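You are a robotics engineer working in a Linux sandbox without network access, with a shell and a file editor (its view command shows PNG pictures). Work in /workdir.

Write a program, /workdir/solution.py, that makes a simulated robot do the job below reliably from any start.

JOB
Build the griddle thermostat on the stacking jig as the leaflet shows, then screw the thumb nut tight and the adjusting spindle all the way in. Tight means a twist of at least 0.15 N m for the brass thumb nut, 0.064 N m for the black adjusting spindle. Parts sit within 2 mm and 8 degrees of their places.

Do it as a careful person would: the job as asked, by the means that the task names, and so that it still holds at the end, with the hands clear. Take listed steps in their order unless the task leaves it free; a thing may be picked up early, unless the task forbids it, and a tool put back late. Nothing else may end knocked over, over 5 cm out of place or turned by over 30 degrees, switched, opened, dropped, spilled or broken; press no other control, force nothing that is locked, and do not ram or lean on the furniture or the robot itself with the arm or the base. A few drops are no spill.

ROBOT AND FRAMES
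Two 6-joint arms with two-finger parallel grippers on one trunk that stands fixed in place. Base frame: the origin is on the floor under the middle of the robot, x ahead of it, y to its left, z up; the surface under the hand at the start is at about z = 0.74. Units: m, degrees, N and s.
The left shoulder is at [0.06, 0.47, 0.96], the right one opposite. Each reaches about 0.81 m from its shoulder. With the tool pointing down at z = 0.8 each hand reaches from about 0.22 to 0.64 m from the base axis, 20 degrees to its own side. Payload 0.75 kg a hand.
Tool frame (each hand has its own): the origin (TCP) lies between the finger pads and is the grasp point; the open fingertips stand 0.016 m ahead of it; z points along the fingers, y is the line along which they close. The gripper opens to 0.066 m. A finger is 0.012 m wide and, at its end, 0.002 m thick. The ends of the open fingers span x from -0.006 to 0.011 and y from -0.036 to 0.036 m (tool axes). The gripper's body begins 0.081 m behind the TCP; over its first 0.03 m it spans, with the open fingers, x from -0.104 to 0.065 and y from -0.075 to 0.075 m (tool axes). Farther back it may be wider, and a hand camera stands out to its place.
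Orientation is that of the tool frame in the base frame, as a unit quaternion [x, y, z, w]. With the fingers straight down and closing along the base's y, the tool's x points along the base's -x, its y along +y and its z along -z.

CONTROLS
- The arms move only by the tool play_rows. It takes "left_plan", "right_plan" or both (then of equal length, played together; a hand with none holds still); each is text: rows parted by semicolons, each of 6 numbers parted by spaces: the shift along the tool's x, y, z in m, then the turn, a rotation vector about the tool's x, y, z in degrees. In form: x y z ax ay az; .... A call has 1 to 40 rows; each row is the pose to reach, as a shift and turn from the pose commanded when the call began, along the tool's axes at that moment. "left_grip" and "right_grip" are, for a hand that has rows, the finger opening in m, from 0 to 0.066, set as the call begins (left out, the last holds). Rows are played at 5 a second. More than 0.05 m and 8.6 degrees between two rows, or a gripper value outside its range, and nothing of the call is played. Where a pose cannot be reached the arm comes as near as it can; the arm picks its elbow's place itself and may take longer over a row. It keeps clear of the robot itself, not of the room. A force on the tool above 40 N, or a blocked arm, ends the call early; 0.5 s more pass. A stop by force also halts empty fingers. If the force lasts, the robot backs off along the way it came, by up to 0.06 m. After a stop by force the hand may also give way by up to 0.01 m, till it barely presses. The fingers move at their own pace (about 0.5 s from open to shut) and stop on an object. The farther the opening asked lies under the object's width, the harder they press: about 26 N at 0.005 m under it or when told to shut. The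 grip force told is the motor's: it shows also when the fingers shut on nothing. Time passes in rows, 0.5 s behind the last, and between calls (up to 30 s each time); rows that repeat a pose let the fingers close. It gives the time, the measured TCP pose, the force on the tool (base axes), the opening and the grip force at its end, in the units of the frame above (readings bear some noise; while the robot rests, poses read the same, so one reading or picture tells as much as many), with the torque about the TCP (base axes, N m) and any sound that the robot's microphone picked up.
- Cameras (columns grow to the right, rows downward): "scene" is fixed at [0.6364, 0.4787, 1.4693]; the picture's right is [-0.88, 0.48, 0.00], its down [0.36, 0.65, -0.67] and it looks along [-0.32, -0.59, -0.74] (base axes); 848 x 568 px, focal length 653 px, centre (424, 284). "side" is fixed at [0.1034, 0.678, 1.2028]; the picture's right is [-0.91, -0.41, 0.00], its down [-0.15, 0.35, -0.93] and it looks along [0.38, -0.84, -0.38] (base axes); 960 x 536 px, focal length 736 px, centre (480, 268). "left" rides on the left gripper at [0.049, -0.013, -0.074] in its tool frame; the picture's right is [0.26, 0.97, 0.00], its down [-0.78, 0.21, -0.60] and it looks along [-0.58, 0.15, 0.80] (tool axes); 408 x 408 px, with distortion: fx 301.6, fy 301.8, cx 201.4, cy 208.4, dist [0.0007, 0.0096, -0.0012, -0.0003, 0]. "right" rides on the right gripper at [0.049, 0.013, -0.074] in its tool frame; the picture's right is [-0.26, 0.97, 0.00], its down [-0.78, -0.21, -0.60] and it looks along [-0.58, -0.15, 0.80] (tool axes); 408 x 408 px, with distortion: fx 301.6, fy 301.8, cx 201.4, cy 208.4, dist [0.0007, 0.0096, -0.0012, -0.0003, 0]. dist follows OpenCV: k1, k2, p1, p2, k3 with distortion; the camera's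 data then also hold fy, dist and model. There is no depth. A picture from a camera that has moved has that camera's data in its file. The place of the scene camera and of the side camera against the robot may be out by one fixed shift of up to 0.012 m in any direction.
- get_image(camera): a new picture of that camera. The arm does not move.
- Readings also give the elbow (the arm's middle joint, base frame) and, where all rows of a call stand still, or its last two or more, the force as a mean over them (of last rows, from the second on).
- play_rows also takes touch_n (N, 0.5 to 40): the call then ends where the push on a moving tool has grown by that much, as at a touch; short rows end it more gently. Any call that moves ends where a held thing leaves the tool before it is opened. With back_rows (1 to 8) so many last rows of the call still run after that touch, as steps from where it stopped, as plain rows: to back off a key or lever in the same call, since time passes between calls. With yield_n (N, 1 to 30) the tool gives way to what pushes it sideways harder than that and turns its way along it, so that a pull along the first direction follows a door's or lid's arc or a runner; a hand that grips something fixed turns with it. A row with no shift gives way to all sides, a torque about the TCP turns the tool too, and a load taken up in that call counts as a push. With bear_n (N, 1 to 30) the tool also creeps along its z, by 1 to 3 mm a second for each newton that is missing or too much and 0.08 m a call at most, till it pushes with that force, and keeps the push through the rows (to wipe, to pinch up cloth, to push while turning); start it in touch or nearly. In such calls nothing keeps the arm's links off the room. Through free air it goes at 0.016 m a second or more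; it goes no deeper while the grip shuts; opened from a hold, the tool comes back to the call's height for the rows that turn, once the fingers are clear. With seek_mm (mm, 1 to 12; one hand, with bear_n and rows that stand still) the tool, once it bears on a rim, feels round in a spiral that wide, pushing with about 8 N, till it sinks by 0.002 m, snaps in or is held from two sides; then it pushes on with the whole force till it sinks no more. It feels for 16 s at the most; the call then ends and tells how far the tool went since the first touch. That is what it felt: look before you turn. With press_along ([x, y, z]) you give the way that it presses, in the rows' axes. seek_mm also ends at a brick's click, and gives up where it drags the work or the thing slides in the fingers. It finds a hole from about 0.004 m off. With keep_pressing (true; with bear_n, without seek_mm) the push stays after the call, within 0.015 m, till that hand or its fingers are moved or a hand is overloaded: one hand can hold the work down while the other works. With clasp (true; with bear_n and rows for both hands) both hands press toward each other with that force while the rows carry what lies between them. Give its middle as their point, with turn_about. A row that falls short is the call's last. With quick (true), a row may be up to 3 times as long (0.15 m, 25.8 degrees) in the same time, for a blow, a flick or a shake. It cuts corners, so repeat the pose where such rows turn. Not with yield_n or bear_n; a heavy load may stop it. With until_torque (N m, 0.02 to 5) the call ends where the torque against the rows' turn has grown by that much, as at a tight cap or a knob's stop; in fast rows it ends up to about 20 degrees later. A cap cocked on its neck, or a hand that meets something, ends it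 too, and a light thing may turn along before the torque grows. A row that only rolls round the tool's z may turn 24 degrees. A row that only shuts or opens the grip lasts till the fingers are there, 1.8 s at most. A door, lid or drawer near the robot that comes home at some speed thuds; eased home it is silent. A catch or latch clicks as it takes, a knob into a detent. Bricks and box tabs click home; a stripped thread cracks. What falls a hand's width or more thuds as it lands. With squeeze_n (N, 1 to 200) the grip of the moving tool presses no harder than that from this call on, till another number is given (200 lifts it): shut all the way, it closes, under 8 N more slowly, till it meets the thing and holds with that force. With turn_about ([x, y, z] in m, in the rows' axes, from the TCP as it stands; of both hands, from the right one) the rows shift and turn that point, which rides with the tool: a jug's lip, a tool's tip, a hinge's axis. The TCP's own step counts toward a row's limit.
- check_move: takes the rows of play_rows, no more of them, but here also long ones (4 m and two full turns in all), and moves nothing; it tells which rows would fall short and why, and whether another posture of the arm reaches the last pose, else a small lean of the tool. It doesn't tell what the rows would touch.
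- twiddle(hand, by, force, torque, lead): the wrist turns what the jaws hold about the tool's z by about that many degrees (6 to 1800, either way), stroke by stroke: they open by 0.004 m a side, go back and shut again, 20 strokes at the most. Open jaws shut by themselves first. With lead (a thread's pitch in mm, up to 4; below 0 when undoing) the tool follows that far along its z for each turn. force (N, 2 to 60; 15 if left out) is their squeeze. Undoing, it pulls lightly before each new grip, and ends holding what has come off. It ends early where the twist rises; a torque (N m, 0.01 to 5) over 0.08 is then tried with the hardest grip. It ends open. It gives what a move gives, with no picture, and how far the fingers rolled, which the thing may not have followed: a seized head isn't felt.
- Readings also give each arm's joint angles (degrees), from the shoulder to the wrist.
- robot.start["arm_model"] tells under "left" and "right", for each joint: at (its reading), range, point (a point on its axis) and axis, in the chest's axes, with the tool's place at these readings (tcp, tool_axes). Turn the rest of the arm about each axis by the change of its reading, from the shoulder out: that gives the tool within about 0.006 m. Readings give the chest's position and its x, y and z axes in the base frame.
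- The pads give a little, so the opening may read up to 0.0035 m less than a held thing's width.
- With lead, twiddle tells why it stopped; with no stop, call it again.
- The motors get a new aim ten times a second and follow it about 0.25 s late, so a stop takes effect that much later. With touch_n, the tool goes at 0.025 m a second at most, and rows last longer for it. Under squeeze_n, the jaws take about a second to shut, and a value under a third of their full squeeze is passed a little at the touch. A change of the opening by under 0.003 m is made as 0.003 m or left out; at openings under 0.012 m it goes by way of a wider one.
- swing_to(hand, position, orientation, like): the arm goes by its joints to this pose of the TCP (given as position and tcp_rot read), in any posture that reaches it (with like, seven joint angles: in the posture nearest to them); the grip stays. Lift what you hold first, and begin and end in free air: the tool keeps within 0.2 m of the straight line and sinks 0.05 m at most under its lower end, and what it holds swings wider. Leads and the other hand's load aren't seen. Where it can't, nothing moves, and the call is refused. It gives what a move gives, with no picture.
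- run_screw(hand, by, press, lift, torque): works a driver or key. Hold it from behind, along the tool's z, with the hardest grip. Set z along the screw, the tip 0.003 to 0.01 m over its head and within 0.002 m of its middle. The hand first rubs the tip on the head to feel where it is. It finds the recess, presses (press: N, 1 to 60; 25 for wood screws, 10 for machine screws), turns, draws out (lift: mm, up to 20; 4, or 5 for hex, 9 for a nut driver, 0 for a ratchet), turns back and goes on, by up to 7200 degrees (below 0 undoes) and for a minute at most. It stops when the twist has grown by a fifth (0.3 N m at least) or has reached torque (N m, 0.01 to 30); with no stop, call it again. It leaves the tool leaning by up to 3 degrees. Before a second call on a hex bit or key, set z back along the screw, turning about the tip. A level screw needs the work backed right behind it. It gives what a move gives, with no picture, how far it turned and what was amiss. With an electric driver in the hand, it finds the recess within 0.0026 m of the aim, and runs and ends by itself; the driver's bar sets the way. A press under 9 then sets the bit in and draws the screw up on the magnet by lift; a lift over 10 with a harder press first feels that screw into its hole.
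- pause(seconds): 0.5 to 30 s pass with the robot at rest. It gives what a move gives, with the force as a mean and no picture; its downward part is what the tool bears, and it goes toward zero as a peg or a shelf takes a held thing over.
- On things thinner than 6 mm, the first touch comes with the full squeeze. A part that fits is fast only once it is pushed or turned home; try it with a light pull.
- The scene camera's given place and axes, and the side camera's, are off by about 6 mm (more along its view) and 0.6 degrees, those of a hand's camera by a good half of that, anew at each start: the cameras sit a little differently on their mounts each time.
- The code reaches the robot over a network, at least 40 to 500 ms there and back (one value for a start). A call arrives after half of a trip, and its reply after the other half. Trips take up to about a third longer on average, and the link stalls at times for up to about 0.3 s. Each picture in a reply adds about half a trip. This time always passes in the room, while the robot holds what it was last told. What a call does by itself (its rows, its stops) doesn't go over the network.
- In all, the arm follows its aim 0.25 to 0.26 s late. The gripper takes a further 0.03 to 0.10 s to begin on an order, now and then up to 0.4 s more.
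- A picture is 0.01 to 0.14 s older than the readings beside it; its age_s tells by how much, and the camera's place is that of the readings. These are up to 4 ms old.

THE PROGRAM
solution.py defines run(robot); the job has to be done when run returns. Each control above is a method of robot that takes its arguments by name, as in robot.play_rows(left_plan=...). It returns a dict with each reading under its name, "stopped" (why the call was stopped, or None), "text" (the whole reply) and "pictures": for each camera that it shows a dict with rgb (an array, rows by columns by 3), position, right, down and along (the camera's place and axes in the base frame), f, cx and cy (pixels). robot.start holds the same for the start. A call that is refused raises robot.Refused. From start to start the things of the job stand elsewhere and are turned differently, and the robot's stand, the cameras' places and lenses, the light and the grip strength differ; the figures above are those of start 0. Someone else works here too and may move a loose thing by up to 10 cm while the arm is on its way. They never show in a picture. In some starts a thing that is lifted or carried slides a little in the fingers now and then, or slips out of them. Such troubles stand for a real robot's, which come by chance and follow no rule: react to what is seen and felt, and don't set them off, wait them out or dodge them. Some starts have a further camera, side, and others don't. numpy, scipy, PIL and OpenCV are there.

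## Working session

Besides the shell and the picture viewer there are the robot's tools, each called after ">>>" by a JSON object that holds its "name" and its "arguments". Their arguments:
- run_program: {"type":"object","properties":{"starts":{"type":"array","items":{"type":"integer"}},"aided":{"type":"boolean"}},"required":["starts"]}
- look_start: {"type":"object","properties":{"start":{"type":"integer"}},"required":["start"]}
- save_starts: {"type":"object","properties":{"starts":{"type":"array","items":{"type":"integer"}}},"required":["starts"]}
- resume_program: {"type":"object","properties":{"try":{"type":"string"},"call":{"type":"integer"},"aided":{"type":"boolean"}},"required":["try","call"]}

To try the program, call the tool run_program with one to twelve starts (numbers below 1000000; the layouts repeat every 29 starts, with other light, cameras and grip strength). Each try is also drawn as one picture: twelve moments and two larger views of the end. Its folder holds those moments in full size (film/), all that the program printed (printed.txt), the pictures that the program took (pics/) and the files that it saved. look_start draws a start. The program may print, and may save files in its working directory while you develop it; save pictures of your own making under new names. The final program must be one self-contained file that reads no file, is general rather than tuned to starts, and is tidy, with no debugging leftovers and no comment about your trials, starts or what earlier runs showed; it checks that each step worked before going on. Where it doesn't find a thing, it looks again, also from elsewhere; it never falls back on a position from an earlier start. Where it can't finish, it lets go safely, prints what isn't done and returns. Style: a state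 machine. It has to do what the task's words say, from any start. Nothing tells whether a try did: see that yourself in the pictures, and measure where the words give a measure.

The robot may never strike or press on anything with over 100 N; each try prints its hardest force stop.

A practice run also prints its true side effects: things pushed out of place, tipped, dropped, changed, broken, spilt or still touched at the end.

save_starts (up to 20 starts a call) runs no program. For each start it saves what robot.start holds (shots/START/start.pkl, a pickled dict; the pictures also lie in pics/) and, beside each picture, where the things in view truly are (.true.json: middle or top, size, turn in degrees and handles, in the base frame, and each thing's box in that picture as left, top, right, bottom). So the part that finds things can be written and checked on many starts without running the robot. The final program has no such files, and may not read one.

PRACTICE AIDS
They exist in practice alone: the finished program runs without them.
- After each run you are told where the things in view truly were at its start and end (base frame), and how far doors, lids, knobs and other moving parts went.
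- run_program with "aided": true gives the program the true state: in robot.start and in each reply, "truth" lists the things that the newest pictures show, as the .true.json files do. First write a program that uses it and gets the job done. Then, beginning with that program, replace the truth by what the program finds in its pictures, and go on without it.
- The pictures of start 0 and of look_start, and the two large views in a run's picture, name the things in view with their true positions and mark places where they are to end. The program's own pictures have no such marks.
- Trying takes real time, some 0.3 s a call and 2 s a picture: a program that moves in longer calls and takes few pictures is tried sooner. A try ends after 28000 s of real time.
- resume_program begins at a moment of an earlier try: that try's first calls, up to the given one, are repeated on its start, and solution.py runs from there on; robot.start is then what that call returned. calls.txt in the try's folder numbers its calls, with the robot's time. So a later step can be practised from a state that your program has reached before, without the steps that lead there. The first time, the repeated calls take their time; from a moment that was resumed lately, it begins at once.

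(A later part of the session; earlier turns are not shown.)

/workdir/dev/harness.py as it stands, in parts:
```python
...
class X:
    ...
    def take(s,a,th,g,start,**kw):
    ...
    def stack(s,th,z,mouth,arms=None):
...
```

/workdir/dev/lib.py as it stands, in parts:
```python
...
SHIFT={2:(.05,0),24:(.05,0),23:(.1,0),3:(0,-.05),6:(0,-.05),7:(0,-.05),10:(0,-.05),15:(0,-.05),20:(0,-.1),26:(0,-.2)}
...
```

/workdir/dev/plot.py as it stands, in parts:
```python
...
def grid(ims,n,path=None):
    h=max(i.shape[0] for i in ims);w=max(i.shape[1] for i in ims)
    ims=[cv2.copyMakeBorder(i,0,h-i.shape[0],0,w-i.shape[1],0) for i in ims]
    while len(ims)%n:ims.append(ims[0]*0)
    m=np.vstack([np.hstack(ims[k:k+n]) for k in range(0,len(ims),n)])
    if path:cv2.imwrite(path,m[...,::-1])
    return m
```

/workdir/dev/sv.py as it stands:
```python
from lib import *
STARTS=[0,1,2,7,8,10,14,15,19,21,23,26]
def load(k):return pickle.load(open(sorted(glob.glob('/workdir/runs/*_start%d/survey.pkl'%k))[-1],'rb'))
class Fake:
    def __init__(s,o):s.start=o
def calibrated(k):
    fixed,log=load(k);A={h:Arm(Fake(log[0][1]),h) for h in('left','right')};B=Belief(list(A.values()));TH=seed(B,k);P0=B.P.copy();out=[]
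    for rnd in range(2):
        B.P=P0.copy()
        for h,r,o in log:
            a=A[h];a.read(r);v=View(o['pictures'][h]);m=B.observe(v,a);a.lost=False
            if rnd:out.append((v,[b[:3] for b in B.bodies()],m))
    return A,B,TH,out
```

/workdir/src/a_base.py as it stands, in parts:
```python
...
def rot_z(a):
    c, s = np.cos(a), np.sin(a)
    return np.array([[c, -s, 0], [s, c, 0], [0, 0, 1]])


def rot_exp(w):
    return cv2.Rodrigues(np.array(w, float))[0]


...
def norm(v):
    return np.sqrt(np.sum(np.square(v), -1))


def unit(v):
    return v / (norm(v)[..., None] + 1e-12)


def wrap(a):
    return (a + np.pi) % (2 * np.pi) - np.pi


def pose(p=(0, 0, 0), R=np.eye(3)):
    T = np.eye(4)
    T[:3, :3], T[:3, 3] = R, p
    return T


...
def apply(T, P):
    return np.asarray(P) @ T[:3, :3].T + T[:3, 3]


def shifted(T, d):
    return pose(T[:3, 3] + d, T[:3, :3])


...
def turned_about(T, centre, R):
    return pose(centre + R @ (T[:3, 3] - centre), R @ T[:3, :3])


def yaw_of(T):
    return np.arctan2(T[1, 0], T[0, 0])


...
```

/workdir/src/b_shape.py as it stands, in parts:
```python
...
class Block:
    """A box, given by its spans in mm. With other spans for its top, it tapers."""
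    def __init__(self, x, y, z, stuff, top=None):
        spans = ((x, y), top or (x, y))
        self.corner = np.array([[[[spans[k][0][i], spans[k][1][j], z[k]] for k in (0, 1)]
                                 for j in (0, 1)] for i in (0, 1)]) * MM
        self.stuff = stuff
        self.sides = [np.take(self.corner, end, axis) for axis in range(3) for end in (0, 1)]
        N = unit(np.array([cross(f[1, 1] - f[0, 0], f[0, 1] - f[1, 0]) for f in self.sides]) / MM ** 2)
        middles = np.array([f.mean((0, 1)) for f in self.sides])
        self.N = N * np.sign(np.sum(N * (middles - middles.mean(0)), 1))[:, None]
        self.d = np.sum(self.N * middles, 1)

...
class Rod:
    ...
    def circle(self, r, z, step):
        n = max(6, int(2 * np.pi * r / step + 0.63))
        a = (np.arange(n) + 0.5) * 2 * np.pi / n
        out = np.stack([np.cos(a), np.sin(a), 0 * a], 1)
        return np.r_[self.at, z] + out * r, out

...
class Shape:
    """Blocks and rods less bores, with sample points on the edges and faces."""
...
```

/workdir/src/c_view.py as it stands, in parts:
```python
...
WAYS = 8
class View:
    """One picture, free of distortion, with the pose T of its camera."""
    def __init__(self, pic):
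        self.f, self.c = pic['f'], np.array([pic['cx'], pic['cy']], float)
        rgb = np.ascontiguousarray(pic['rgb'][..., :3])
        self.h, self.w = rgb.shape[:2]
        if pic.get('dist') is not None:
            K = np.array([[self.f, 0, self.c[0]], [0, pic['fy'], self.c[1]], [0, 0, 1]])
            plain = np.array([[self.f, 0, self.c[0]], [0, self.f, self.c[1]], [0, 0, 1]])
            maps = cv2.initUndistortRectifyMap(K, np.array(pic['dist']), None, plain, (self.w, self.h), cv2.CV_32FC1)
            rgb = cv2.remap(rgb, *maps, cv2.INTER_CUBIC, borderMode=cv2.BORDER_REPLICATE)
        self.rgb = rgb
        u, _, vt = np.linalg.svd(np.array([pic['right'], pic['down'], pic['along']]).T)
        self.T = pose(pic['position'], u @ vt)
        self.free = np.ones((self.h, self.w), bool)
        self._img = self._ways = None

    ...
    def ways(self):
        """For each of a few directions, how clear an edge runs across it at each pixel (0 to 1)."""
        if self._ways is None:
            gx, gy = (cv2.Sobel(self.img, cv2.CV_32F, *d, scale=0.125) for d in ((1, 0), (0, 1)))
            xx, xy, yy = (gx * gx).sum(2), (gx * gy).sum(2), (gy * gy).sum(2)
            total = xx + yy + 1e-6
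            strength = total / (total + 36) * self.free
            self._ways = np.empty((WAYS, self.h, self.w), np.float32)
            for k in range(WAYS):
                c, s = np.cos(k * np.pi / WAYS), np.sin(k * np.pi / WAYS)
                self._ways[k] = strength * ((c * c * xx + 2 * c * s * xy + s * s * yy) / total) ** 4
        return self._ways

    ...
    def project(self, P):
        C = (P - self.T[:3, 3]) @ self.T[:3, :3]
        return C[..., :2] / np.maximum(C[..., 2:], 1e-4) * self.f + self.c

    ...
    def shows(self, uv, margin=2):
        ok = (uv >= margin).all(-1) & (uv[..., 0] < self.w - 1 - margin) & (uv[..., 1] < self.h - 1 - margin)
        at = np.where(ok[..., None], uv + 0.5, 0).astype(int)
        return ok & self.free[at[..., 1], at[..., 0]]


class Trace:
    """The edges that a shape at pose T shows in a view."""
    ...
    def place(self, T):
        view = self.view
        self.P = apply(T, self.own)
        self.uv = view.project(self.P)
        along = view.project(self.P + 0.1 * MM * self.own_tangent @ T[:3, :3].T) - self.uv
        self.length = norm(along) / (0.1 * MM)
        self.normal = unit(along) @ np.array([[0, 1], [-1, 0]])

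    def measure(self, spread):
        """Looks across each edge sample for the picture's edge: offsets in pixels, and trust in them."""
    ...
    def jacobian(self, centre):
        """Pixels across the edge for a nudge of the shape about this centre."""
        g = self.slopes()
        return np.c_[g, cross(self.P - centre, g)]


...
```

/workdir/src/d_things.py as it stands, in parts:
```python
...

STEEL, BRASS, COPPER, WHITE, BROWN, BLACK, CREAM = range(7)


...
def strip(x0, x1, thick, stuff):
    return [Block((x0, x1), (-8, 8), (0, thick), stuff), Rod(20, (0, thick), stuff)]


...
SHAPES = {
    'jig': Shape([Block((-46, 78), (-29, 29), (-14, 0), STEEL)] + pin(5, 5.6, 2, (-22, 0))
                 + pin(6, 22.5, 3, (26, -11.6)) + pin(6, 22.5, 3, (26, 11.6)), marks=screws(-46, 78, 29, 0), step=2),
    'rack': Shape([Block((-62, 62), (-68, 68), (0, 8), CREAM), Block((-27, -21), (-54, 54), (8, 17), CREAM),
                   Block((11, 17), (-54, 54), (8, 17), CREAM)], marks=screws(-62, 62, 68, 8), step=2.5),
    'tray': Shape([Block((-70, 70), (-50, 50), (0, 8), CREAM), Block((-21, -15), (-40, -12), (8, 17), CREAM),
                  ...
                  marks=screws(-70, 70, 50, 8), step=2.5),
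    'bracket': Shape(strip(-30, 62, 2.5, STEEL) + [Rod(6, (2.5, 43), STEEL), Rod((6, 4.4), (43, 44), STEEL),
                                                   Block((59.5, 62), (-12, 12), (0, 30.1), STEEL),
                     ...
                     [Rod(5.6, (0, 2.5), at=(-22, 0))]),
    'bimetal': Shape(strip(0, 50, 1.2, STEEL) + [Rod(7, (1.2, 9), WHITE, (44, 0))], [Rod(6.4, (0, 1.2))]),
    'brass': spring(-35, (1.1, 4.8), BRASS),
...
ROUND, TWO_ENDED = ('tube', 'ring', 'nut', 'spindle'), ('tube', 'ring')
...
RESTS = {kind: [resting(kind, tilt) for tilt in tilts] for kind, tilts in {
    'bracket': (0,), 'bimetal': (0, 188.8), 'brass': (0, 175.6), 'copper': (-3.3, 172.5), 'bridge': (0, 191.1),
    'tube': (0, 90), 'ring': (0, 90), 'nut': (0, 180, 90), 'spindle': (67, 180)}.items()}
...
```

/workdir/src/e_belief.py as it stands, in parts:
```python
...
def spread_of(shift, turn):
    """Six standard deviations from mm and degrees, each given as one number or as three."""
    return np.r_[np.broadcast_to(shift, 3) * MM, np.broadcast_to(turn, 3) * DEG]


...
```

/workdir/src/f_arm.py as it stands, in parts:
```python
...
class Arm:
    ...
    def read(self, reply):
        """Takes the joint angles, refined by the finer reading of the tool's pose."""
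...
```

View /workdir/v/a.png

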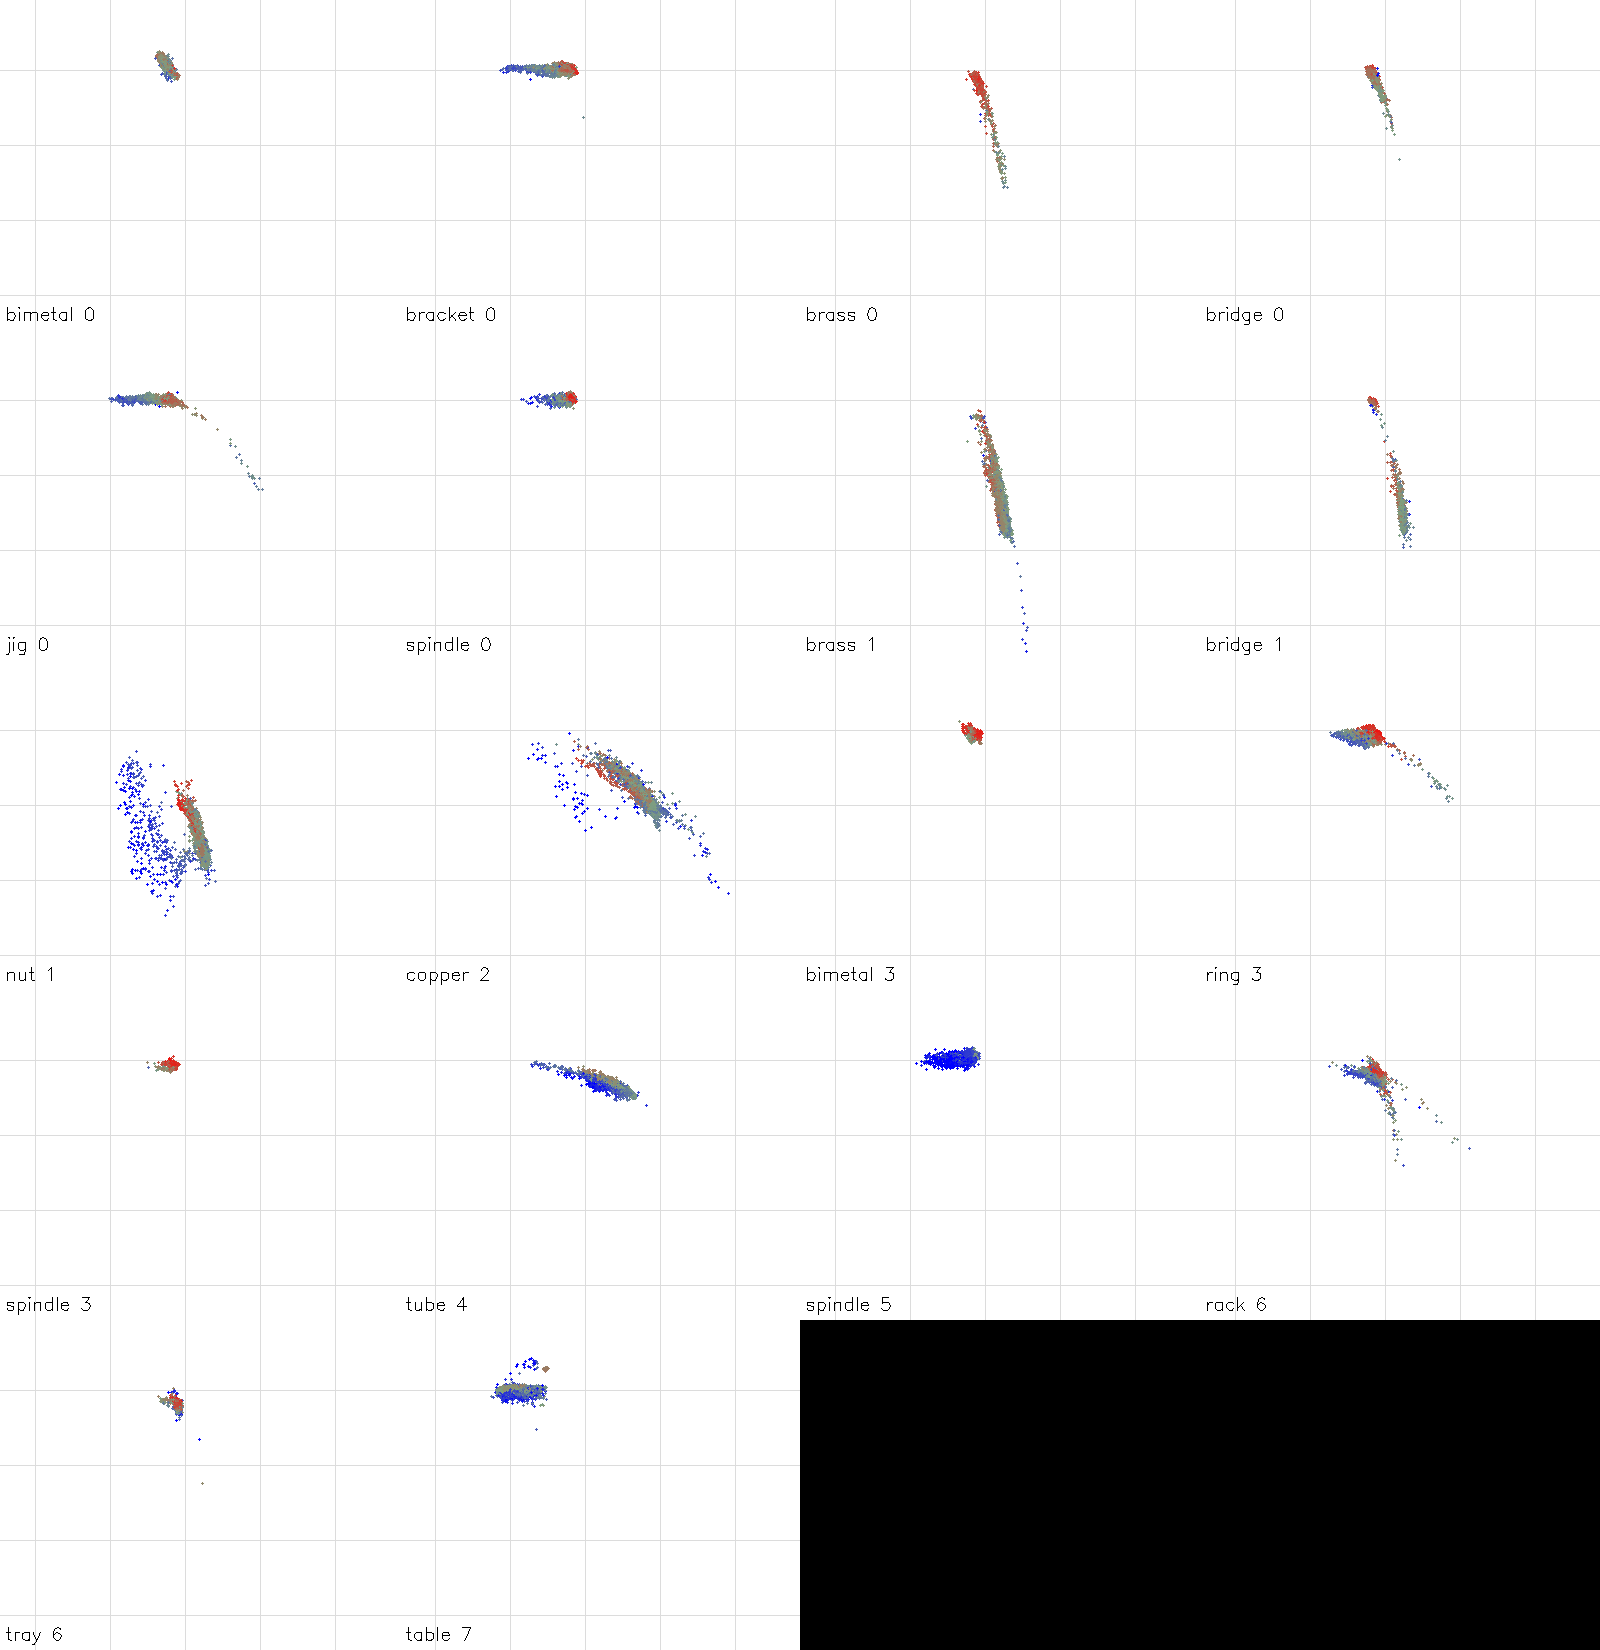

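```bash
cd /workdir && cat dev/leaf.py | head -30; cat > dev/t15.py <<'E'
from sv import *
ims=[]
def box(im,v,C,col):
    C=C.reshape(2,2,2,3)
    for ax in range(3):
        a,b=np.take(C,0,ax).reshape(-1,3),np.take(C,1,ax).reshape(-1,3)
        for p,q in zip(a,b):
            P=np.linspace(p,q,60);ok=(P-v.T[:3,3])@v.T[:3,2]>.05
            for u in v.project(P[ok]):
                if abs(u).max()<2000:cv2.circle(im,tuple(u.astype(int)),1,col,-1)
for k,cam in((2,'scene'),(23,'scene'),(7,'side'),(26,'scene')):
    fixed,log=load(k)
    o=[o for o in fixed if cam in o['pictures']][0];v=View(o['pictures'][cam]);im=(255*(v.rgb/255)**.6).astype(np.uint8)
    box(im,v,Block((-200,160),(-620,620),(793,833),0).corner,(255,0,0))
    lf=[t for o in fixed+[l[2] for l in log] for t in o['truth'] if t['name']=='leaflet']
    if lf:
        t=lf[0];print(t);T=pose([*t['centre'][:2],.74],rot_z(t['yaw']*DEG))
        box(im,v,apply(T,Block((-210,210),(-96,-92),(0,265),0,top=((-210,210),(40,44))).corner),(255,255,0))
    ims.append(im)
grid(ims,2,'../v/a.png')
E
cd dev; python3 t15.py
```

```text
from kin import *
n=np.array([-0.85,0,0.52]);u=np.array([0.52,0,0.85]);c=np.array([0.695,0.025,0.873])
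BODY=np.array([[x,y,z] for x in(-0.135,0.07) for y in(-0.075,0.075) for z in(-0.075,-0.15)]+[[0,0.036,0.016],[0,-0.036,0.016]])
def plan(h,dy,du,dist=0.135):
    t=c+np.array([0,dy,0])+u*du;best=None
    for el in range(-40,15,5):
        for az in range(-40,41,10):
            a=Rz(np.radians(az))@Ry(np.radians(-el))@[1,0,0]
            for ro in list(range(-40,41,20)):
                b=look(h,t-a*dist,t,rolls=[ro])
                if b is None:continue
                B=b[1]+BODY@b[2].T
                if B[:,2].min()<0.79 or ((B-c)@n).min()<0.022:continue
                sc=-(a@n)+0.002*b[0]
                if best is None or sc>best[0]:best=(sc,)+b[1:]
    return best
PTS=(('left',[(0.15,0.05),(0.15,-0.02),(0.15,-0.085),(0.05,-0.085),(0.05,-0.02),(0.05,0.05)]),('right',[(-0.15,0.05),(-0.15,-0.02),(-0.15,-0.085),(-0.05,-0.085),(-0.05,-0.02),(-0.05,0.05)]))
if __name__=='__main__':
    import pickle;out={}
    for h,pts in PTS:
        for dy,du in pts:
            for d in (0.135,0.15,0.17,0.2):
                b=plan(h,dy,du,d)
                if b is not None and b[0]>0.75:break
            out[dy,du]=b
            print(h,dy,du,d,None if b is None else (round(b[0],2),b[1].round(3),b[2][:,2].round(2),np.degrees(b[3]).round()))
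    pickle.dump(out,open('/workdir/dev/leaf.pkl','wb'))
{'name': 'leaflet', 'centre': [0.736, 0.082, 0.873], 'size': [0.42, 0.193, 0.265], 'yaw': -97.0, 'tilt': 0, 'foot_top_z': [0.74, 1.005]}
{'name': 'leaflet', 'centre': [0.875, -0.016, 0.873], 'size': [0.42, 0.193, 0.265], 'yaw': -91.0, 'tilt': 0, 'foot_top_z': [0.74, 1.005]}
{'name': 'leaflet', 'centre': [0.697, -0.063, 0.873], 'size': [0.42, 0.193, 0.265], 'yaw': -89.0, 'tilt': 0, 'foot_top_z': [0.74, 1.005]}
{'name': 'leaflet', 'centre': [0.782, -0.215, 0.873], 'size': [0.42, 0.193, 0.265], 'yaw': -84.0, 'tilt': 0, 'foot_top_z': [0.74, 1.005]}
```

View /workdir/v/a.png

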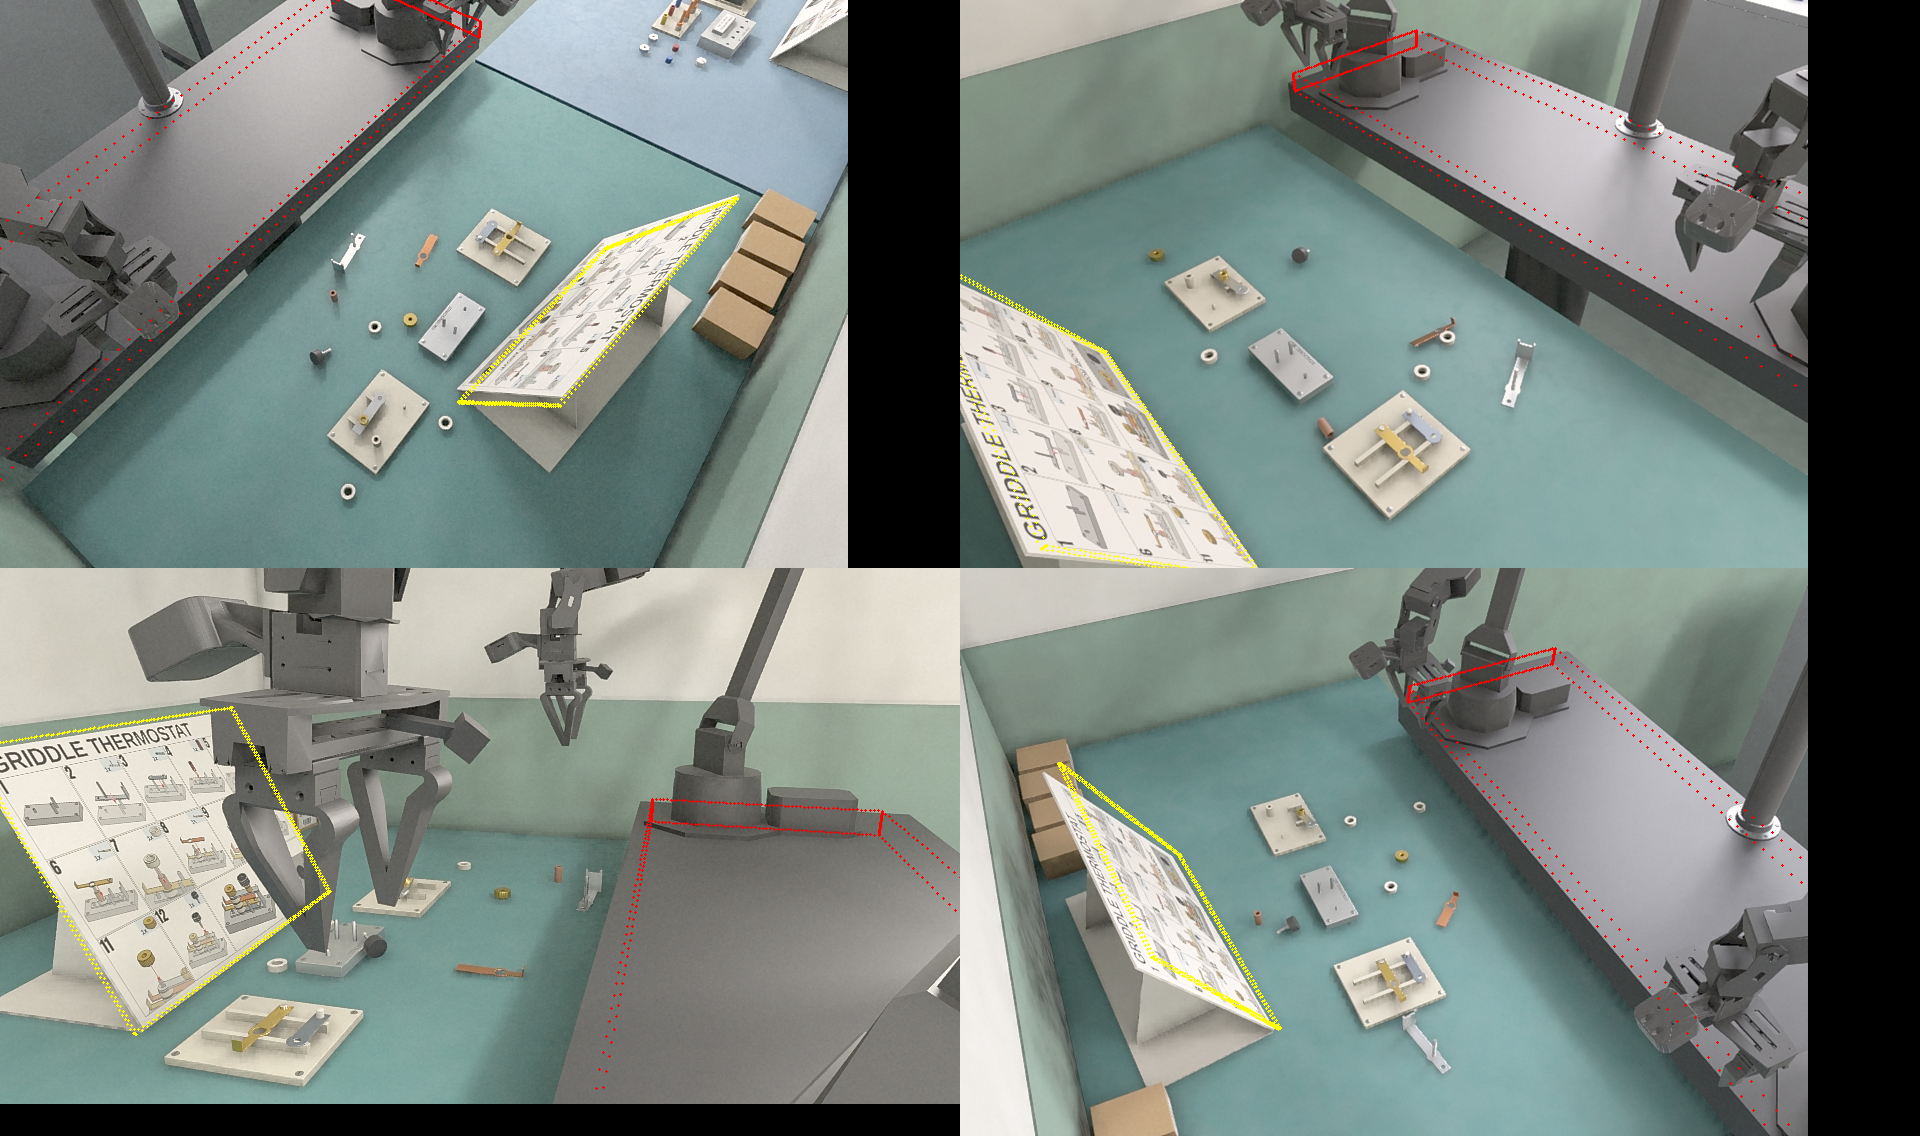

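```bash
cd /workdir && cat > dev/t16.py <<'E'
from sv import *
xs=np.arange(.14,.23,.002);zs=np.arange(.74,.85,.002);S=np.zeros((len(zs),len(xs)))
for k in (0,1,2,7,8,14,15,19,23,26):
    fixed,log=load(k)
    for o in fixed:
        v=View(list(o['pictures'].values())[0]);W=v.ways
        for i,z in enumerate(zs):
            for j,x in enumerate(xs):
                P=np.c_[np.full(40,x),np.linspace(-.5,.4,40),np.full(40,z)];uv=v.project(P);ok=v.shows(uv)&((P-v.T[:3,3])@v.T[:3,2]>.1)
                if ok.sum()>5:
                    d=uv[ok][-1]-uv[ok][0];w=int(round(np.arctan2(d[0],-d[1])/np.pi*8))%8;u=uv[ok].astype(int);S[i,j]+=W[w,u[:,1],u[:,0]].mean()
S=cv2.GaussianBlur(S,(0,0),1.5);i,j=np.unravel_index(S.argmax(),S.shape);print(xs[j],zs[i])
cv2.imwrite('../v/a.png',cv2.resize((S/S.max()*255).astype(np.uint8)[::-1],None,fx=8,fy=8,interpolation=0))
E
cd dev; python3 t16.py
```

```text
0.18000000000000005 0.8340000000000001
```

View /workdir/v/a.png

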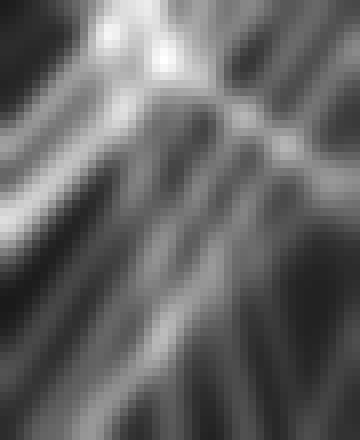

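```bash
cd /workdir
python3 - <<'E'
import re
p='src/c_view.py';s=open(p).read()
s=s.replace("""            self._ways = np.empty((WAYS, self.h, self.w), np.float32)""","""            self._ways = np.empty((WAYS, self.h, self.w), np.float32)""")
s=s.replace("""        self.free = np.ones((self.h, self.w), bool)
""","").replace(" / (total + 36) * self.free"," / (total + 36)")
s=s.replace("""        ok = (uv >= margin).all(-1) & (uv[..., 0] < self.w - 1 - margin) & (uv[..., 1] < self.h - 1 - margin)
        at = np.where(ok[..., None], uv + 0.5, 0).astype(int)
        return ok & self.free[at[..., 1], at[..., 0]]
""","""        return (uv >= margin).all(-1) & (uv[..., 0] < self.w - 1 - margin) & (uv[..., 1] < self.h - 1 - margin)
""")
open(p,'w').write(s)
p='src/b_shape.py';s=open(p).read()
s=s.replace("""        self.stuff = stuff
        self.sides =""","""        self.stuff, self.rim = stuff, self.corner.reshape(-1, 3)
        self.sides =""")
s=s.replace("""        self.stuff = stuff

    def radius""","""        self.stuff = stuff
        self.rim = np.r_[self.circle(self.r0, self.z0, self.r0 / 2)[0], self.circle(self.r1, self.z1, self.r1 / 2)[0]]

    def radius""")
open(p,'w').write(s)
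p='src/d_things.py';s=open(p).read()
s=s.replace("STEEL, BRASS, COPPER, WHITE, BROWN, BLACK, CREAM = range(7)\n","""STEEL, BRASS, COPPER, WHITE, BROWN, BLACK, CREAM, BLUED, TABLE = range(9)
""")
s=s.replace("strip(0, 50, 1.2, STEEL)","strip(0, 50, 1.2, BLUED)")
s=s.replace("""    'bracket': Shape(""","""    'leaflet': Shape([Block((-210, 210), (-96, -92), (0, 265), WHITE, top=((-210, 210), (50, 54)))], step=12),
    'platform': Shape([Block((-200, 180), (-640, 640), (770, 833), BLACK)], step=40),
    'bracket': Shape(""",1)
s=s.replace("""    'bracket': (0,), 'bimetal'""","""    'jig': (0,), 'rack': (0,), 'tray': (0,), 'leaflet': (0,), 'bracket': (0,), 'bimetal'""")
open(p,'w').write(s)
E
cat > src/h_search.py <<'E'
# ---------------------------------------------------------------- finding things in pictures

# For each stuff, set against the table's own: log red/green, log blue/green, log brightness; then their spreads.
TONES = np.array([[[0.36, 0.0, 0.25], [0.1, 0.035, 0.5]], [[0.56, -0.7, 0], [0.14, 0.24, 0.5]],
                  [[0.88, -0.44, 0], [0.15, 0.13, 0.45]], [[0.42, -0.035, 0.65], [0.06, 0.035, 0.35]],
                  [[0.7, -0.18, -0.2], [0.12, 0.07, 0.45]], [[0.37, 0.01, -0.8], [0.1, 0.045, 0.4]],
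                  [[0.455, -0.1, 0.4], [0.06, 0.035, 0.6]], [[0.36, 0.06, 0.05], [0.08, 0.04, 0.45]],
                  [[0, -0.005, -0.2], [0.08, 0.05, 0.8]]], np.float32)
WORKSPACE = ((0.185, 0.74), (-0.6, 0.45))
FIXTURES = ('jig', 'rack', 'tray')


class Sight:
    """A view, and how far each pixel speaks for each stuff rather than for what is known to be there."""

    def __init__(self, view, bodies):
        self.view = view
        rgb = cv2.GaussianBlur(view.rgb.astype(np.float32), (0, 0), 0.7)
        log = np.log(rgb + 6)
        tone = np.dstack([log[..., 0] - log[..., 1], log[..., 2] - log[..., 1], np.log(rgb.mean(2) + 6)])
        teal = (tone[..., 0] < -0.25) & (np.abs(tone[..., 1]) < 0.2) & (tone[..., 2] > 3.8)
        tone -= np.median(tone[teal], 0) if teal.mean() > 0.02 else np.float32([-0.43, -0.01, 4.7])
        like = np.array([np.exp(-0.5 * np.square((tone - mean) / spread) @ np.ones(3, np.float32))
                         for mean, spread in TONES])
        behind = np.full((view.h, view.w), TABLE, np.uint8)
        for shape, T, thing in bodies:
            if thing and thing.kind in FIXTURES:
                self.paint(behind, shape, T, shape.solids[0].stuff, 0)
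        there = np.take_along_axis(like, behind[None].astype(int), 0)
        odds = 100 * (like[:TABLE] - there - 0.015) / (like[:TABLE] + there + 0.06)
        self.odds = np.pad(odds.astype(np.int8), ((0, 0), (1, 1), (1, 1)))
        self.clear = np.pad(np.ones_like(behind), 1)
        for shape, T, thing in bodies:
            if not (thing and thing.kind in FIXTURES):
                self.block(shape, T)

    def paint(self, image, shape, T, value, rim, pad=0):
        for solid in shape.solids:
            P = apply(T, solid.rim if shape.step < 0.01 else shape.P)
            P = P[(P - self.view.T[:3, 3]) @ self.view.T[:3, 2] > 0.01]
            if len(P):
                outline = cv2.convexHull(((self.view.project(P) + pad) * 8).astype(np.int32))
                cv2.fillConvexPoly(image, outline, int(value), shift=3)
                if rim:
                    cv2.polylines(image, [outline], True, int(value), rim, shift=3)

    def block(self, shape, T):
        """Marks the pixels that a known thing takes."""
        self.paint(self.clear, shape, T, 0, 2 if shape.step < 0.01 else 12, 1)
        self.odds *= self.clear.view(np.int8)

    def pixels(self, P):
        uv = self.view.project(P) + 1.5
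        return (np.clip(uv[..., 1], 0, self.view.h + 1).astype(int), np.clip(uv[..., 0], 0, self.view.w + 1).astype(int))


def heights(things, P):
    """How far the tops of the things stand over the table under these points."""
    top = np.zeros(P.shape[:-1])
    for thing in things:
        Q = apply(inv(thing.T), P)
        for solid in thing.shape.solids:
            low, high = solid.rim.min(0), solid.rim.max(0)
            over = ((Q[..., :2] > low[:2]) & (Q[..., :2] < high[:2])).all(-1)
            top = np.maximum(top, over * (thing.T[2, 3] + high[2] - TABLE_Z))
    return top


class Find:
    """A pose at which a thing may be, and how well the pictures' colours and edges bear it out."""

    def __init__(self, kind, T, sigma, colour, edges):
        self.kind, self.T, self.sigma, self.colour, self.edges = kind, T, sigma, colour, edges
        self.worth = edges + 0.5 * colour


class Search:
    """Looks for one kind of thing in some sights: by colour all over the table, then by its edges."""

    AT_REST, ASKEW = spread_of((3, 3, 0.15), (0.2, 0.2, 7)), spread_of((3, 3, 4), (16, 16, 7))

    def __init__(self, kind, sights, known, random):
        self.kind, self.shape, self.sights, self.known, self.random = kind, SHAPES[kind], sights, known, random
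        self.large = self.shape.reach > 0.06
        shape = self.shape
        pick = random.permutation(len(shape.skin))[:240]
        self.P, self.N, self.stuff = shape.skin[pick], shape.skin_normal[pick], shape.skin_stuff[pick]
        self.sign = np.ones(len(pick))
        self.main = np.bincount(self.stuff).argmax()
        main = shape.skin[shape.skin_stuff == self.main]
        self.anchor = main[norm(main - (main.mean(0) + UP * shape.reach * 0.2)).argmin()]
        if kind in FIXTURES:
            around = shape.solids[0].corner[..., 1, :].reshape(-1, 3)[[0, 1, 3, 2, 0]]
            around = around + 0.012 * np.sign(around - around[:4].mean(0))
            around = np.concatenate([np.linspace(a, b, 20) for a, b in zip(around, around[1:])])
            self.P[::3], self.N[::3], self.sign[::3] = random.permutation(around), UP, -1

    def weigh(self, poses, count=240):
        """For each pose: the sum of what the pixels say for it, and the weight of those pixels."""
        turn = poses[:, :3, :3].transpose(0, 2, 1)
        P = self.P[:count] @ turn + poses[:, None, :3, 3]
        middle = self.shape.centre @ turn + poses[:, :3, 3]
        total, weight = np.zeros(len(poses)), np.zeros(len(poses))
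        for sight in self.sights:
            view = sight.view
            eye = view.T[:3, 3] - middle
            near = np.flatnonzero(view.shows(view.project(middle), -view.f * self.shape.reach / norm(eye).min()))
            if len(near):
                facing = np.maximum((turn[near] @ unit(eye[near])[..., None])[..., 0] @ self.N[:count].T, 0)
                at = sight.pixels(P[near])
                total[near] += (facing * sight.odds[(self.stuff[:count],) + at]) @ self.sign[:count] / 100
                weight[near] += (facing * sight.clear[at]).sum(1)
        return total, weight

    def rough(self, rest, near):
        """The best poses on a grid, all resting alike, that stand clear of each other."""
        step = 0.008 if self.large else 0.004
        grid = np.stack(np.meshgrid(*(np.arange(*span, step) for span in WORKSPACE), TABLE_Z), -1).reshape(-1, 3)
        if near is not None:
            grid = grid[norm(grid[:, :2] - near[0][:2]) < near[1]]
        grid[:, 2] = apply(rest, self.anchor)[2]
        raised = heights(self.known, grid)
        grid = np.r_[grid, grid[raised > 0] + UP * 0.008, grid[raised > 0] + UP * 0.016]
        votes = sum(s.odds[(self.main,) + s.pixels(grid)].astype(int) for s in self.sights)
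        grid = grid[np.argsort(-votes)[:min(np.count_nonzero(votes > 25), 1500 if self.large else 400)]]
        if not len(grid):
            return []
        upright = self.kind in ROUND and abs(rest[2, 2]) > 0.95
        yaws = np.arange(0, 1 if upright else 360, 18 if self.kind in ROUND else 10) * DEG
        poses = np.array([pose(R=rot_z(a) @ rest[:3, :3]) @ pose(-self.anchor) for a in yaws])[None].repeat(len(grid), 0)
        poses[..., :3, 3] += grid[:, None]
        poses = poses.reshape(-1, 4, 4)
        score = np.concatenate([self.rate(poses[k:k + 4000], 60) for k in range(0, len(poses), 4000)])
        ends = (self.shape.centre + np.array([[-0.5], [0.5]]) * [self.shape.reach, 0, 0]) @ poses[:, :3, :3].transpose(0, 2, 1)
        ends += poses[:, None, :3, 3]
        found = []
        while len(found) < 6 and score.max() > 0.1:
            best = score.argmax()
            found.append(poses[best])
            score[norm((ends - ends[best])[..., :2]).max(1) < self.shape.reach * 0.7] = 0
        return found

    def rate(self, poses, count=240):
        total, weight = self.weigh(poses, count)
        return total / np.sqrt((weight + 0.1 * count) * 0.25 * count)

    def closer(self, T, sigma):
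        """Improves a pose by colour, with ever narrower random trials."""
        spread = sigma
        for _ in range(6):
            d = self.random.normal(size=(100, 6)) * spread
            d[0] = 0
            poses = np.tile(T, (100, 1, 1))
            poses[:, :3, :3] = Rotation.from_rotvec(d[:, 3:]).as_matrix() @ T[:3, :3]
            poses[:, :3, 3] = apply(T, self.shape.centre) + d[:, :3] - poses[:, :3, :3] @ self.shape.centre
            best = d[np.argsort(-self.rate(poses))[:14]]
            centre = apply(T, self.shape.centre)
            T = shifted(turned_about(T, centre, rot_exp(best.mean(0)[3:])), best.mean(0)[:3])
            spread = 0.6 * best.std(0) + 0.35 * spread
        return T

    def fit(self, T, sigma):
        """Fits a pose to the pictures' edges, and gives the match (0 to 1)."""
        centre = apply(T, self.shape.centre)
        sights = [s for s in self.sights if s.clear[s.pixels(apply(T, self.P))].mean() > 0.3]
        sights = sorted(sights, key=lambda s: norm(s.view.T[:3, 3] - centre) / s.clear[s.pixels(apply(T, self.P))].mean())
        others = [(t.shape, t.T) for t in self.known if norm(t.T[:3, 3] - centre) < t.shape.reach + 0.06]
        d, match, weight = np.zeros(6), 0.0, 0.0
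        for spreads in ((3, 2.2, 1.6), (1.3, 1, 0.9, 0.9)):
            now = shifted(turned_about(T, centre, rot_exp(d[3:])), d[:3])
            traces = [Trace(s.view, self.shape, now, others) for s in sights[:4]]
            for sight, trace in zip(sights, traces):
                trace.weight = trace.weight * sight.clear[sight.pixels(trace.P)]
            traces = [t for t in traces if t.weight.sum() > 5]
            for spread in spreads:
                H = np.diag(sigma ** -2.0)
                g, match, weight = -H @ d, 0.0, 0.0
                for trace in traces:
                    trace.place(shifted(turned_about(T, centre, rot_exp(d[3:])), d[:3]))
                    offset, trust = trace.measure(spread)
                    J = trace.jacobian(centre + d[:3])
                    weighted = J.T * (trust * 0.2 / spread ** 2)
                    H, g = H + weighted @ J, g + weighted @ offset
                    match, weight = match + trace.match @ trace.weight, weight + trace.weight.sum()
                d = d + np.linalg.solve(H, g)
        return shifted(turned_about(T, centre, rot_exp(d[3:])), d[:3]), match / (weight + 10)

    def finds(self, near=None):
        """The likely places of this kind of thing, the best first."""
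        starts = [T for rest in RESTS[self.kind] for T in self.rough(rest, near)]
        if not starts:
            return []
        rates = self.rate(np.array(starts))
        found = []
        for k in np.argsort(-rates)[:8]:
            if rates[k] < 0.3 * rates.max():
                break
            for sigma in (self.AT_REST,) if self.large else (self.AT_REST, self.ASKEW):
                T = starts[k]
                if sigma is self.AT_REST and apply(T, self.shape.hull)[:, 2].min() > TABLE_Z + MM:
                    sigma = sigma + spread_of((0, 0, 2), 0)
                T, edges = self.fit(self.closer(T, sigma), sigma)
                total, weight = self.weigh(T[None])
                found.append(Find(self.kind, T, sigma, total[0] / (weight[0] + 10), edges - 0.04 * (sigma is self.ASKEW)))
        return sorted(found, key=lambda f: -f.worth)
E
cat > dev/t17.py <<'E'
from sv import *
plat=(SHAPES['platform'],pose(),None)
for k in STARTS+[-j for j in range(29,40)]:
    if k>=0:fixed,log=load(k);pics=[list(o['pictures'].values())[0] for o in fixed]
    else:k=-k;pics=[p for n,p in pickle.load(open('/workdir/shots/%d/start.pkl'%k,'rb'))['pictures'].items() if n in('scene','side')]
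    t0=time.time();S=[Sight(View(p),[plat]) for p in pics[:1]];off=np.r_[SHIFT.get(k%29,(0,0)),0];out=''
    for n,p in(('rack',(0.472,0.176,0.74)),('tray',(0.492,-0.230,0.74)),('jig',(0.492,-0.008,0.754))):
        F=Search(n,S,[],np.random.default_rng(0)).finds()
        out+=' | '+n+' '+'; '.join('%3.0f %4.0f c%.2f e%.2f'%(norm(f.T[:2,3]-(p+off)[:2])*1e3,wrap(yaw_of(f.T)+np.pi/2)/DEG,f.colour,f.edges) for f in F[:3])
        if F:[s.block(SHAPES[n],F[0].T) for s in S]
    print(k,out,'%.1f'%(time.time()-t0))
E
cd dev; export OPENBLAS_NUM_THREADS=1; python3 t17.py
```

```text
0  | rack  12   -0 c0.74 e0.57;  18  180 c0.77 e0.54; 394   90 c0.79 e0.31 | tray  21   -0 c0.81 e0.79;  21  180 c0.81 e0.64;  30  -89 c0.51 e0.32 | jig  19   -0 c0.74 e0.82;  29  180 c0.74 e0.68;  33  129 c0.47 e0.17 0.8
1  | rack  12    0 c0.72 e0.56; 399   90 c0.78 e0.32; 399  -90 c0.75 e0.31 | tray   8   -0 c0.79 e0.79;   8  180 c0.80 e0.65;  31  -86 c0.54 e0.25 | jig  14   -0 c0.74 e0.55;  18  180 c0.77 e0.51;  32   12 c0.43 e0.24 0.7
2  | rack  17    0 c0.68 e0.81;  10  -91 c0.70 e0.38; 392   90 c0.79 e0.29 | tray  18    0 c0.81 e0.79;  18 -180 c0.81 e0.61; 247   83 c0.46 e0.34 | jig  17    0 c0.80 e0.83;  23 -180 c0.80 e0.67; 415   81 c0.45 e0.40 0.8
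7  | rack 412   87 c0.79 e0.30; 413  -94 c0.81 e0.26;  22    7 c0.63 e0.32 | tray 389   90 c0.61 e0.42; 410    0 c0.49 e0.39; 403 -174 c0.48 e0.32 | jig  17   -0 c0.74 e0.79;  41 -180 c0.73 e0.67;  36  -60 c0.48 e0.20 0.9
8  | rack  11  180 c0.77 e0.38; 405   90 c0.79 e0.24;  13   90 c0.71 e0.25 | tray   9    0 c0.78 e0.64;   9 -180 c0.81 e0.57;  35   90 c0.49 e0.32 | jig   9   -0 c0.80 e0.71;  32  180 c0.80 e0.58;  17  -32 c0.48 e0.13 0.9
10  | rack  21   92 c0.66 e0.30; 388   89 c0.75 e0.23; 389  -94 c0.78 e0.19 | tray  22    0 c0.78 e0.81;  22 -180 c0.82 e0.57;  38  -87 c0.53 e0.22 | jig  21   -0 c0.76 e0.85;  18 -180 c0.75 e0.71; 252  120 c0.37 e0.30 0.7
14  | rack   8  180 c0.76 e0.49; 414   90 c0.80 e0.32;  17   -0 c0.75 e0.32 | tray   7    0 c0.85 e0.77;   7 -180 c0.83 e0.59;  16  -84 c0.53 e0.24 | jig   9    0 c0.75 e0.76;  40 -180 c0.78 e0.64;  27  -14 c0.42 e0.23 0.7
15  | rack  11  180 c0.72 e0.47;  10   -3 c0.67 e0.43;   5   89 c0.73 e0.32 | tray   9   -1 c0.81 e0.80;   9  179 c0.78 e0.61;  26   90 c0.48 e0.36 | jig  10   -1 c0.80 e0.78;  41  179 c0.80 e0.66;  57   68 c0.41 e0.21 0.7
19  | rack  14  180 c0.75 e0.58; 401   90 c0.81 e0.33;  14    4 c0.69 e0.38 | tray  12   -0 c0.84 e0.83;  12  180 c0.84 e0.65;  16   91 c0.50 e0.38 | jig  12   -0 c0.82 e0.81;  26  180 c0.83 e0.68;  34  149 c0.52 e0.19 1.0
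21  | rack  11   -0 c0.69 e0.76; 416   89 c0.80 e0.23; 418  -94 c0.81 e0.20 | tray  16    0 c0.81 e0.74;  16 -180 c0.83 e0.53;  34   90 c0.50 e0.30 | jig  14   -0 c0.78 e0.80;  43 -180 c0.78 e0.65;  59   59 c0.41 e0.26 0.8
23  | rack  13    0 c0.72 e0.51;   7 -180 c0.74 e0.47; 405   90 c0.76 e0.31 | tray   6    0 c0.79 e0.66;   6 -180 c0.79 e0.53;  18  -84 c0.53 e0.25 | jig   5    0 c0.78 e0.73;  36 -180 c0.79 e0.61;  31  152 c0.53 e0.18 0.6
26  | rack  22    0 c0.73 e0.59;  14 -180 c0.75 e0.57;  20   90 c0.69 e0.40 | tray  16    0 c0.81 e0.78;  16 -180 c0.80 e0.64;  16  -89 c0.54 e0.33 | jig  15    0 c0.81 e0.79;  33 -180 c0.82 e0.66;  19  155 c0.54 e0.20 0.6
29  | rack 403   90 c0.80 e0.31;  15  -90 c0.75 e0.33;  12   90 c0.65 e0.37 | tray 419  -89 c0.55 e0.42; 394   90 c0.55 e0.41; 405    7 c0.62 e0.30 | jig  15    0 c0.74 e0.80;  36 -179 c0.74 e0.64; 346   90 c0.46 e0.36 0.9
30  | rack   9   -0 c0.64 e0.75;  14   90 c0.62 e0.36; 406   90 c0.78 e0.27 | tray   6   -1 c0.79 e0.78;   6  180 c0.79 e0.61;  53  178 c0.42 e0.29 | jig   7   -0 c0.81 e0.82;  34  180 c0.82 e0.67; 258   -3 c0.51 e0.38 0.6
31  | rack  18   -0 c0.79 e0.68;  18  180 c0.77 e0.47; 420  -90 c0.71 e0.26 | tray  21    0 c0.78 e0.67;  21 -180 c0.79 e0.53;  49   88 c0.51 e0.29 | jig  19    0 c0.70 e0.73;  44 -180 c0.69 e0.61; 227    5 c0.35 e0.15 0.8
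32  | rack  10   -0 c0.68 e0.77;  10  179 c0.74 e0.59; 411   90 c0.81 e0.35 | tray   7   -0 c0.83 e0.84;   7  180 c0.83 e0.65;  31   95 c0.52 e0.27 | jig   9   -0 c0.79 e0.83;  38  180 c0.79 e0.68;  38   53 c0.40 e0.30 0.6
33  | rack  20  -90 c0.72 e0.35;  19   90 c0.68 e0.32; 403  -92 c0.81 e0.24 | tray  18    1 c0.78 e0.79;  17 -179 c0.79 e0.61;  27  -48 c0.56 e0.17 | jig  20    1 c0.77 e0.85;  36 -179 c0.76 e0.69; 346   93 c0.47 e0.37 0.8
34  | rack  11    3 c0.68 e0.44; 393   91 c0.71 e0.37; 393  -94 c0.69 e0.26 | tray  15    1 c0.77 e0.62;  15 -179 c0.75 e0.54;   7   98 c0.50 e0.24 | jig  12    1 c0.80 e0.71;  23 -179 c0.78 e0.56;  75   73 c0.32 e0.18 0.8
35  | rack   9    0 c0.76 e0.82;   3 -179 c0.74 e0.44; 407   91 c0.65 e0.35 | tray  13    3 c0.72 e0.52;  13 -177 c0.72 e0.46;  23  -77 c0.49 e0.23 | jig   9    0 c0.85 e0.82;  34 -180 c0.85 e0.67;  66  -76 c0.46 e0.27 0.8
36  | rack  13    0 c0.75 e0.74; 395   90 c0.76 e0.32;  12  -90 c0.73 e0.34 | tray  12    1 c0.81 e0.79;  13 -179 c0.81 e0.62;  24  -90 c0.53 e0.32 | jig  12    0 c0.53 e0.75;  21 -180 c0.53 e0.60;  26  -63 c0.44 e0.19 0.9
37  | rack  19   88 c0.56 e0.44; 394  -95 c0.80 e0.26; 392   87 c0.76 e0.27 | tray  14    0 c0.81 e0.71;  14 -180 c0.78 e0.54;  16   91 c0.50 e0.31 | jig  18    0 c0.74 e0.81;  17 -180 c0.73 e0.66; 385   91 c0.45 e0.43 0.9
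38  | rack  18  180 c0.79 e0.56;  14   90 c0.75 e0.33; 426  -92 c0.75 e0.30 | tray  20  180 c0.82 e0.67;  19    4 c0.80 e0.49;  43  -89 c0.51 e0.31 | jig  19   -0 c0.82 e0.82;  51  180 c0.83 e0.68;  65  -67 c0.37 e0.21 0.7
39  | rack  12   -0 c0.70 e0.53;   9  180 c0.71 e0.48; 391   90 c0.78 e0.37 | tray  15    0 c0.78 e0.68;  15 -180 c0.82 e0.54;  39  -84 c0.53 e0.26 | jig  11    0 c0.78 e0.76;  21 -180 c0.79 e0.62;  43   67 c0.34 e0.20 0.7
```

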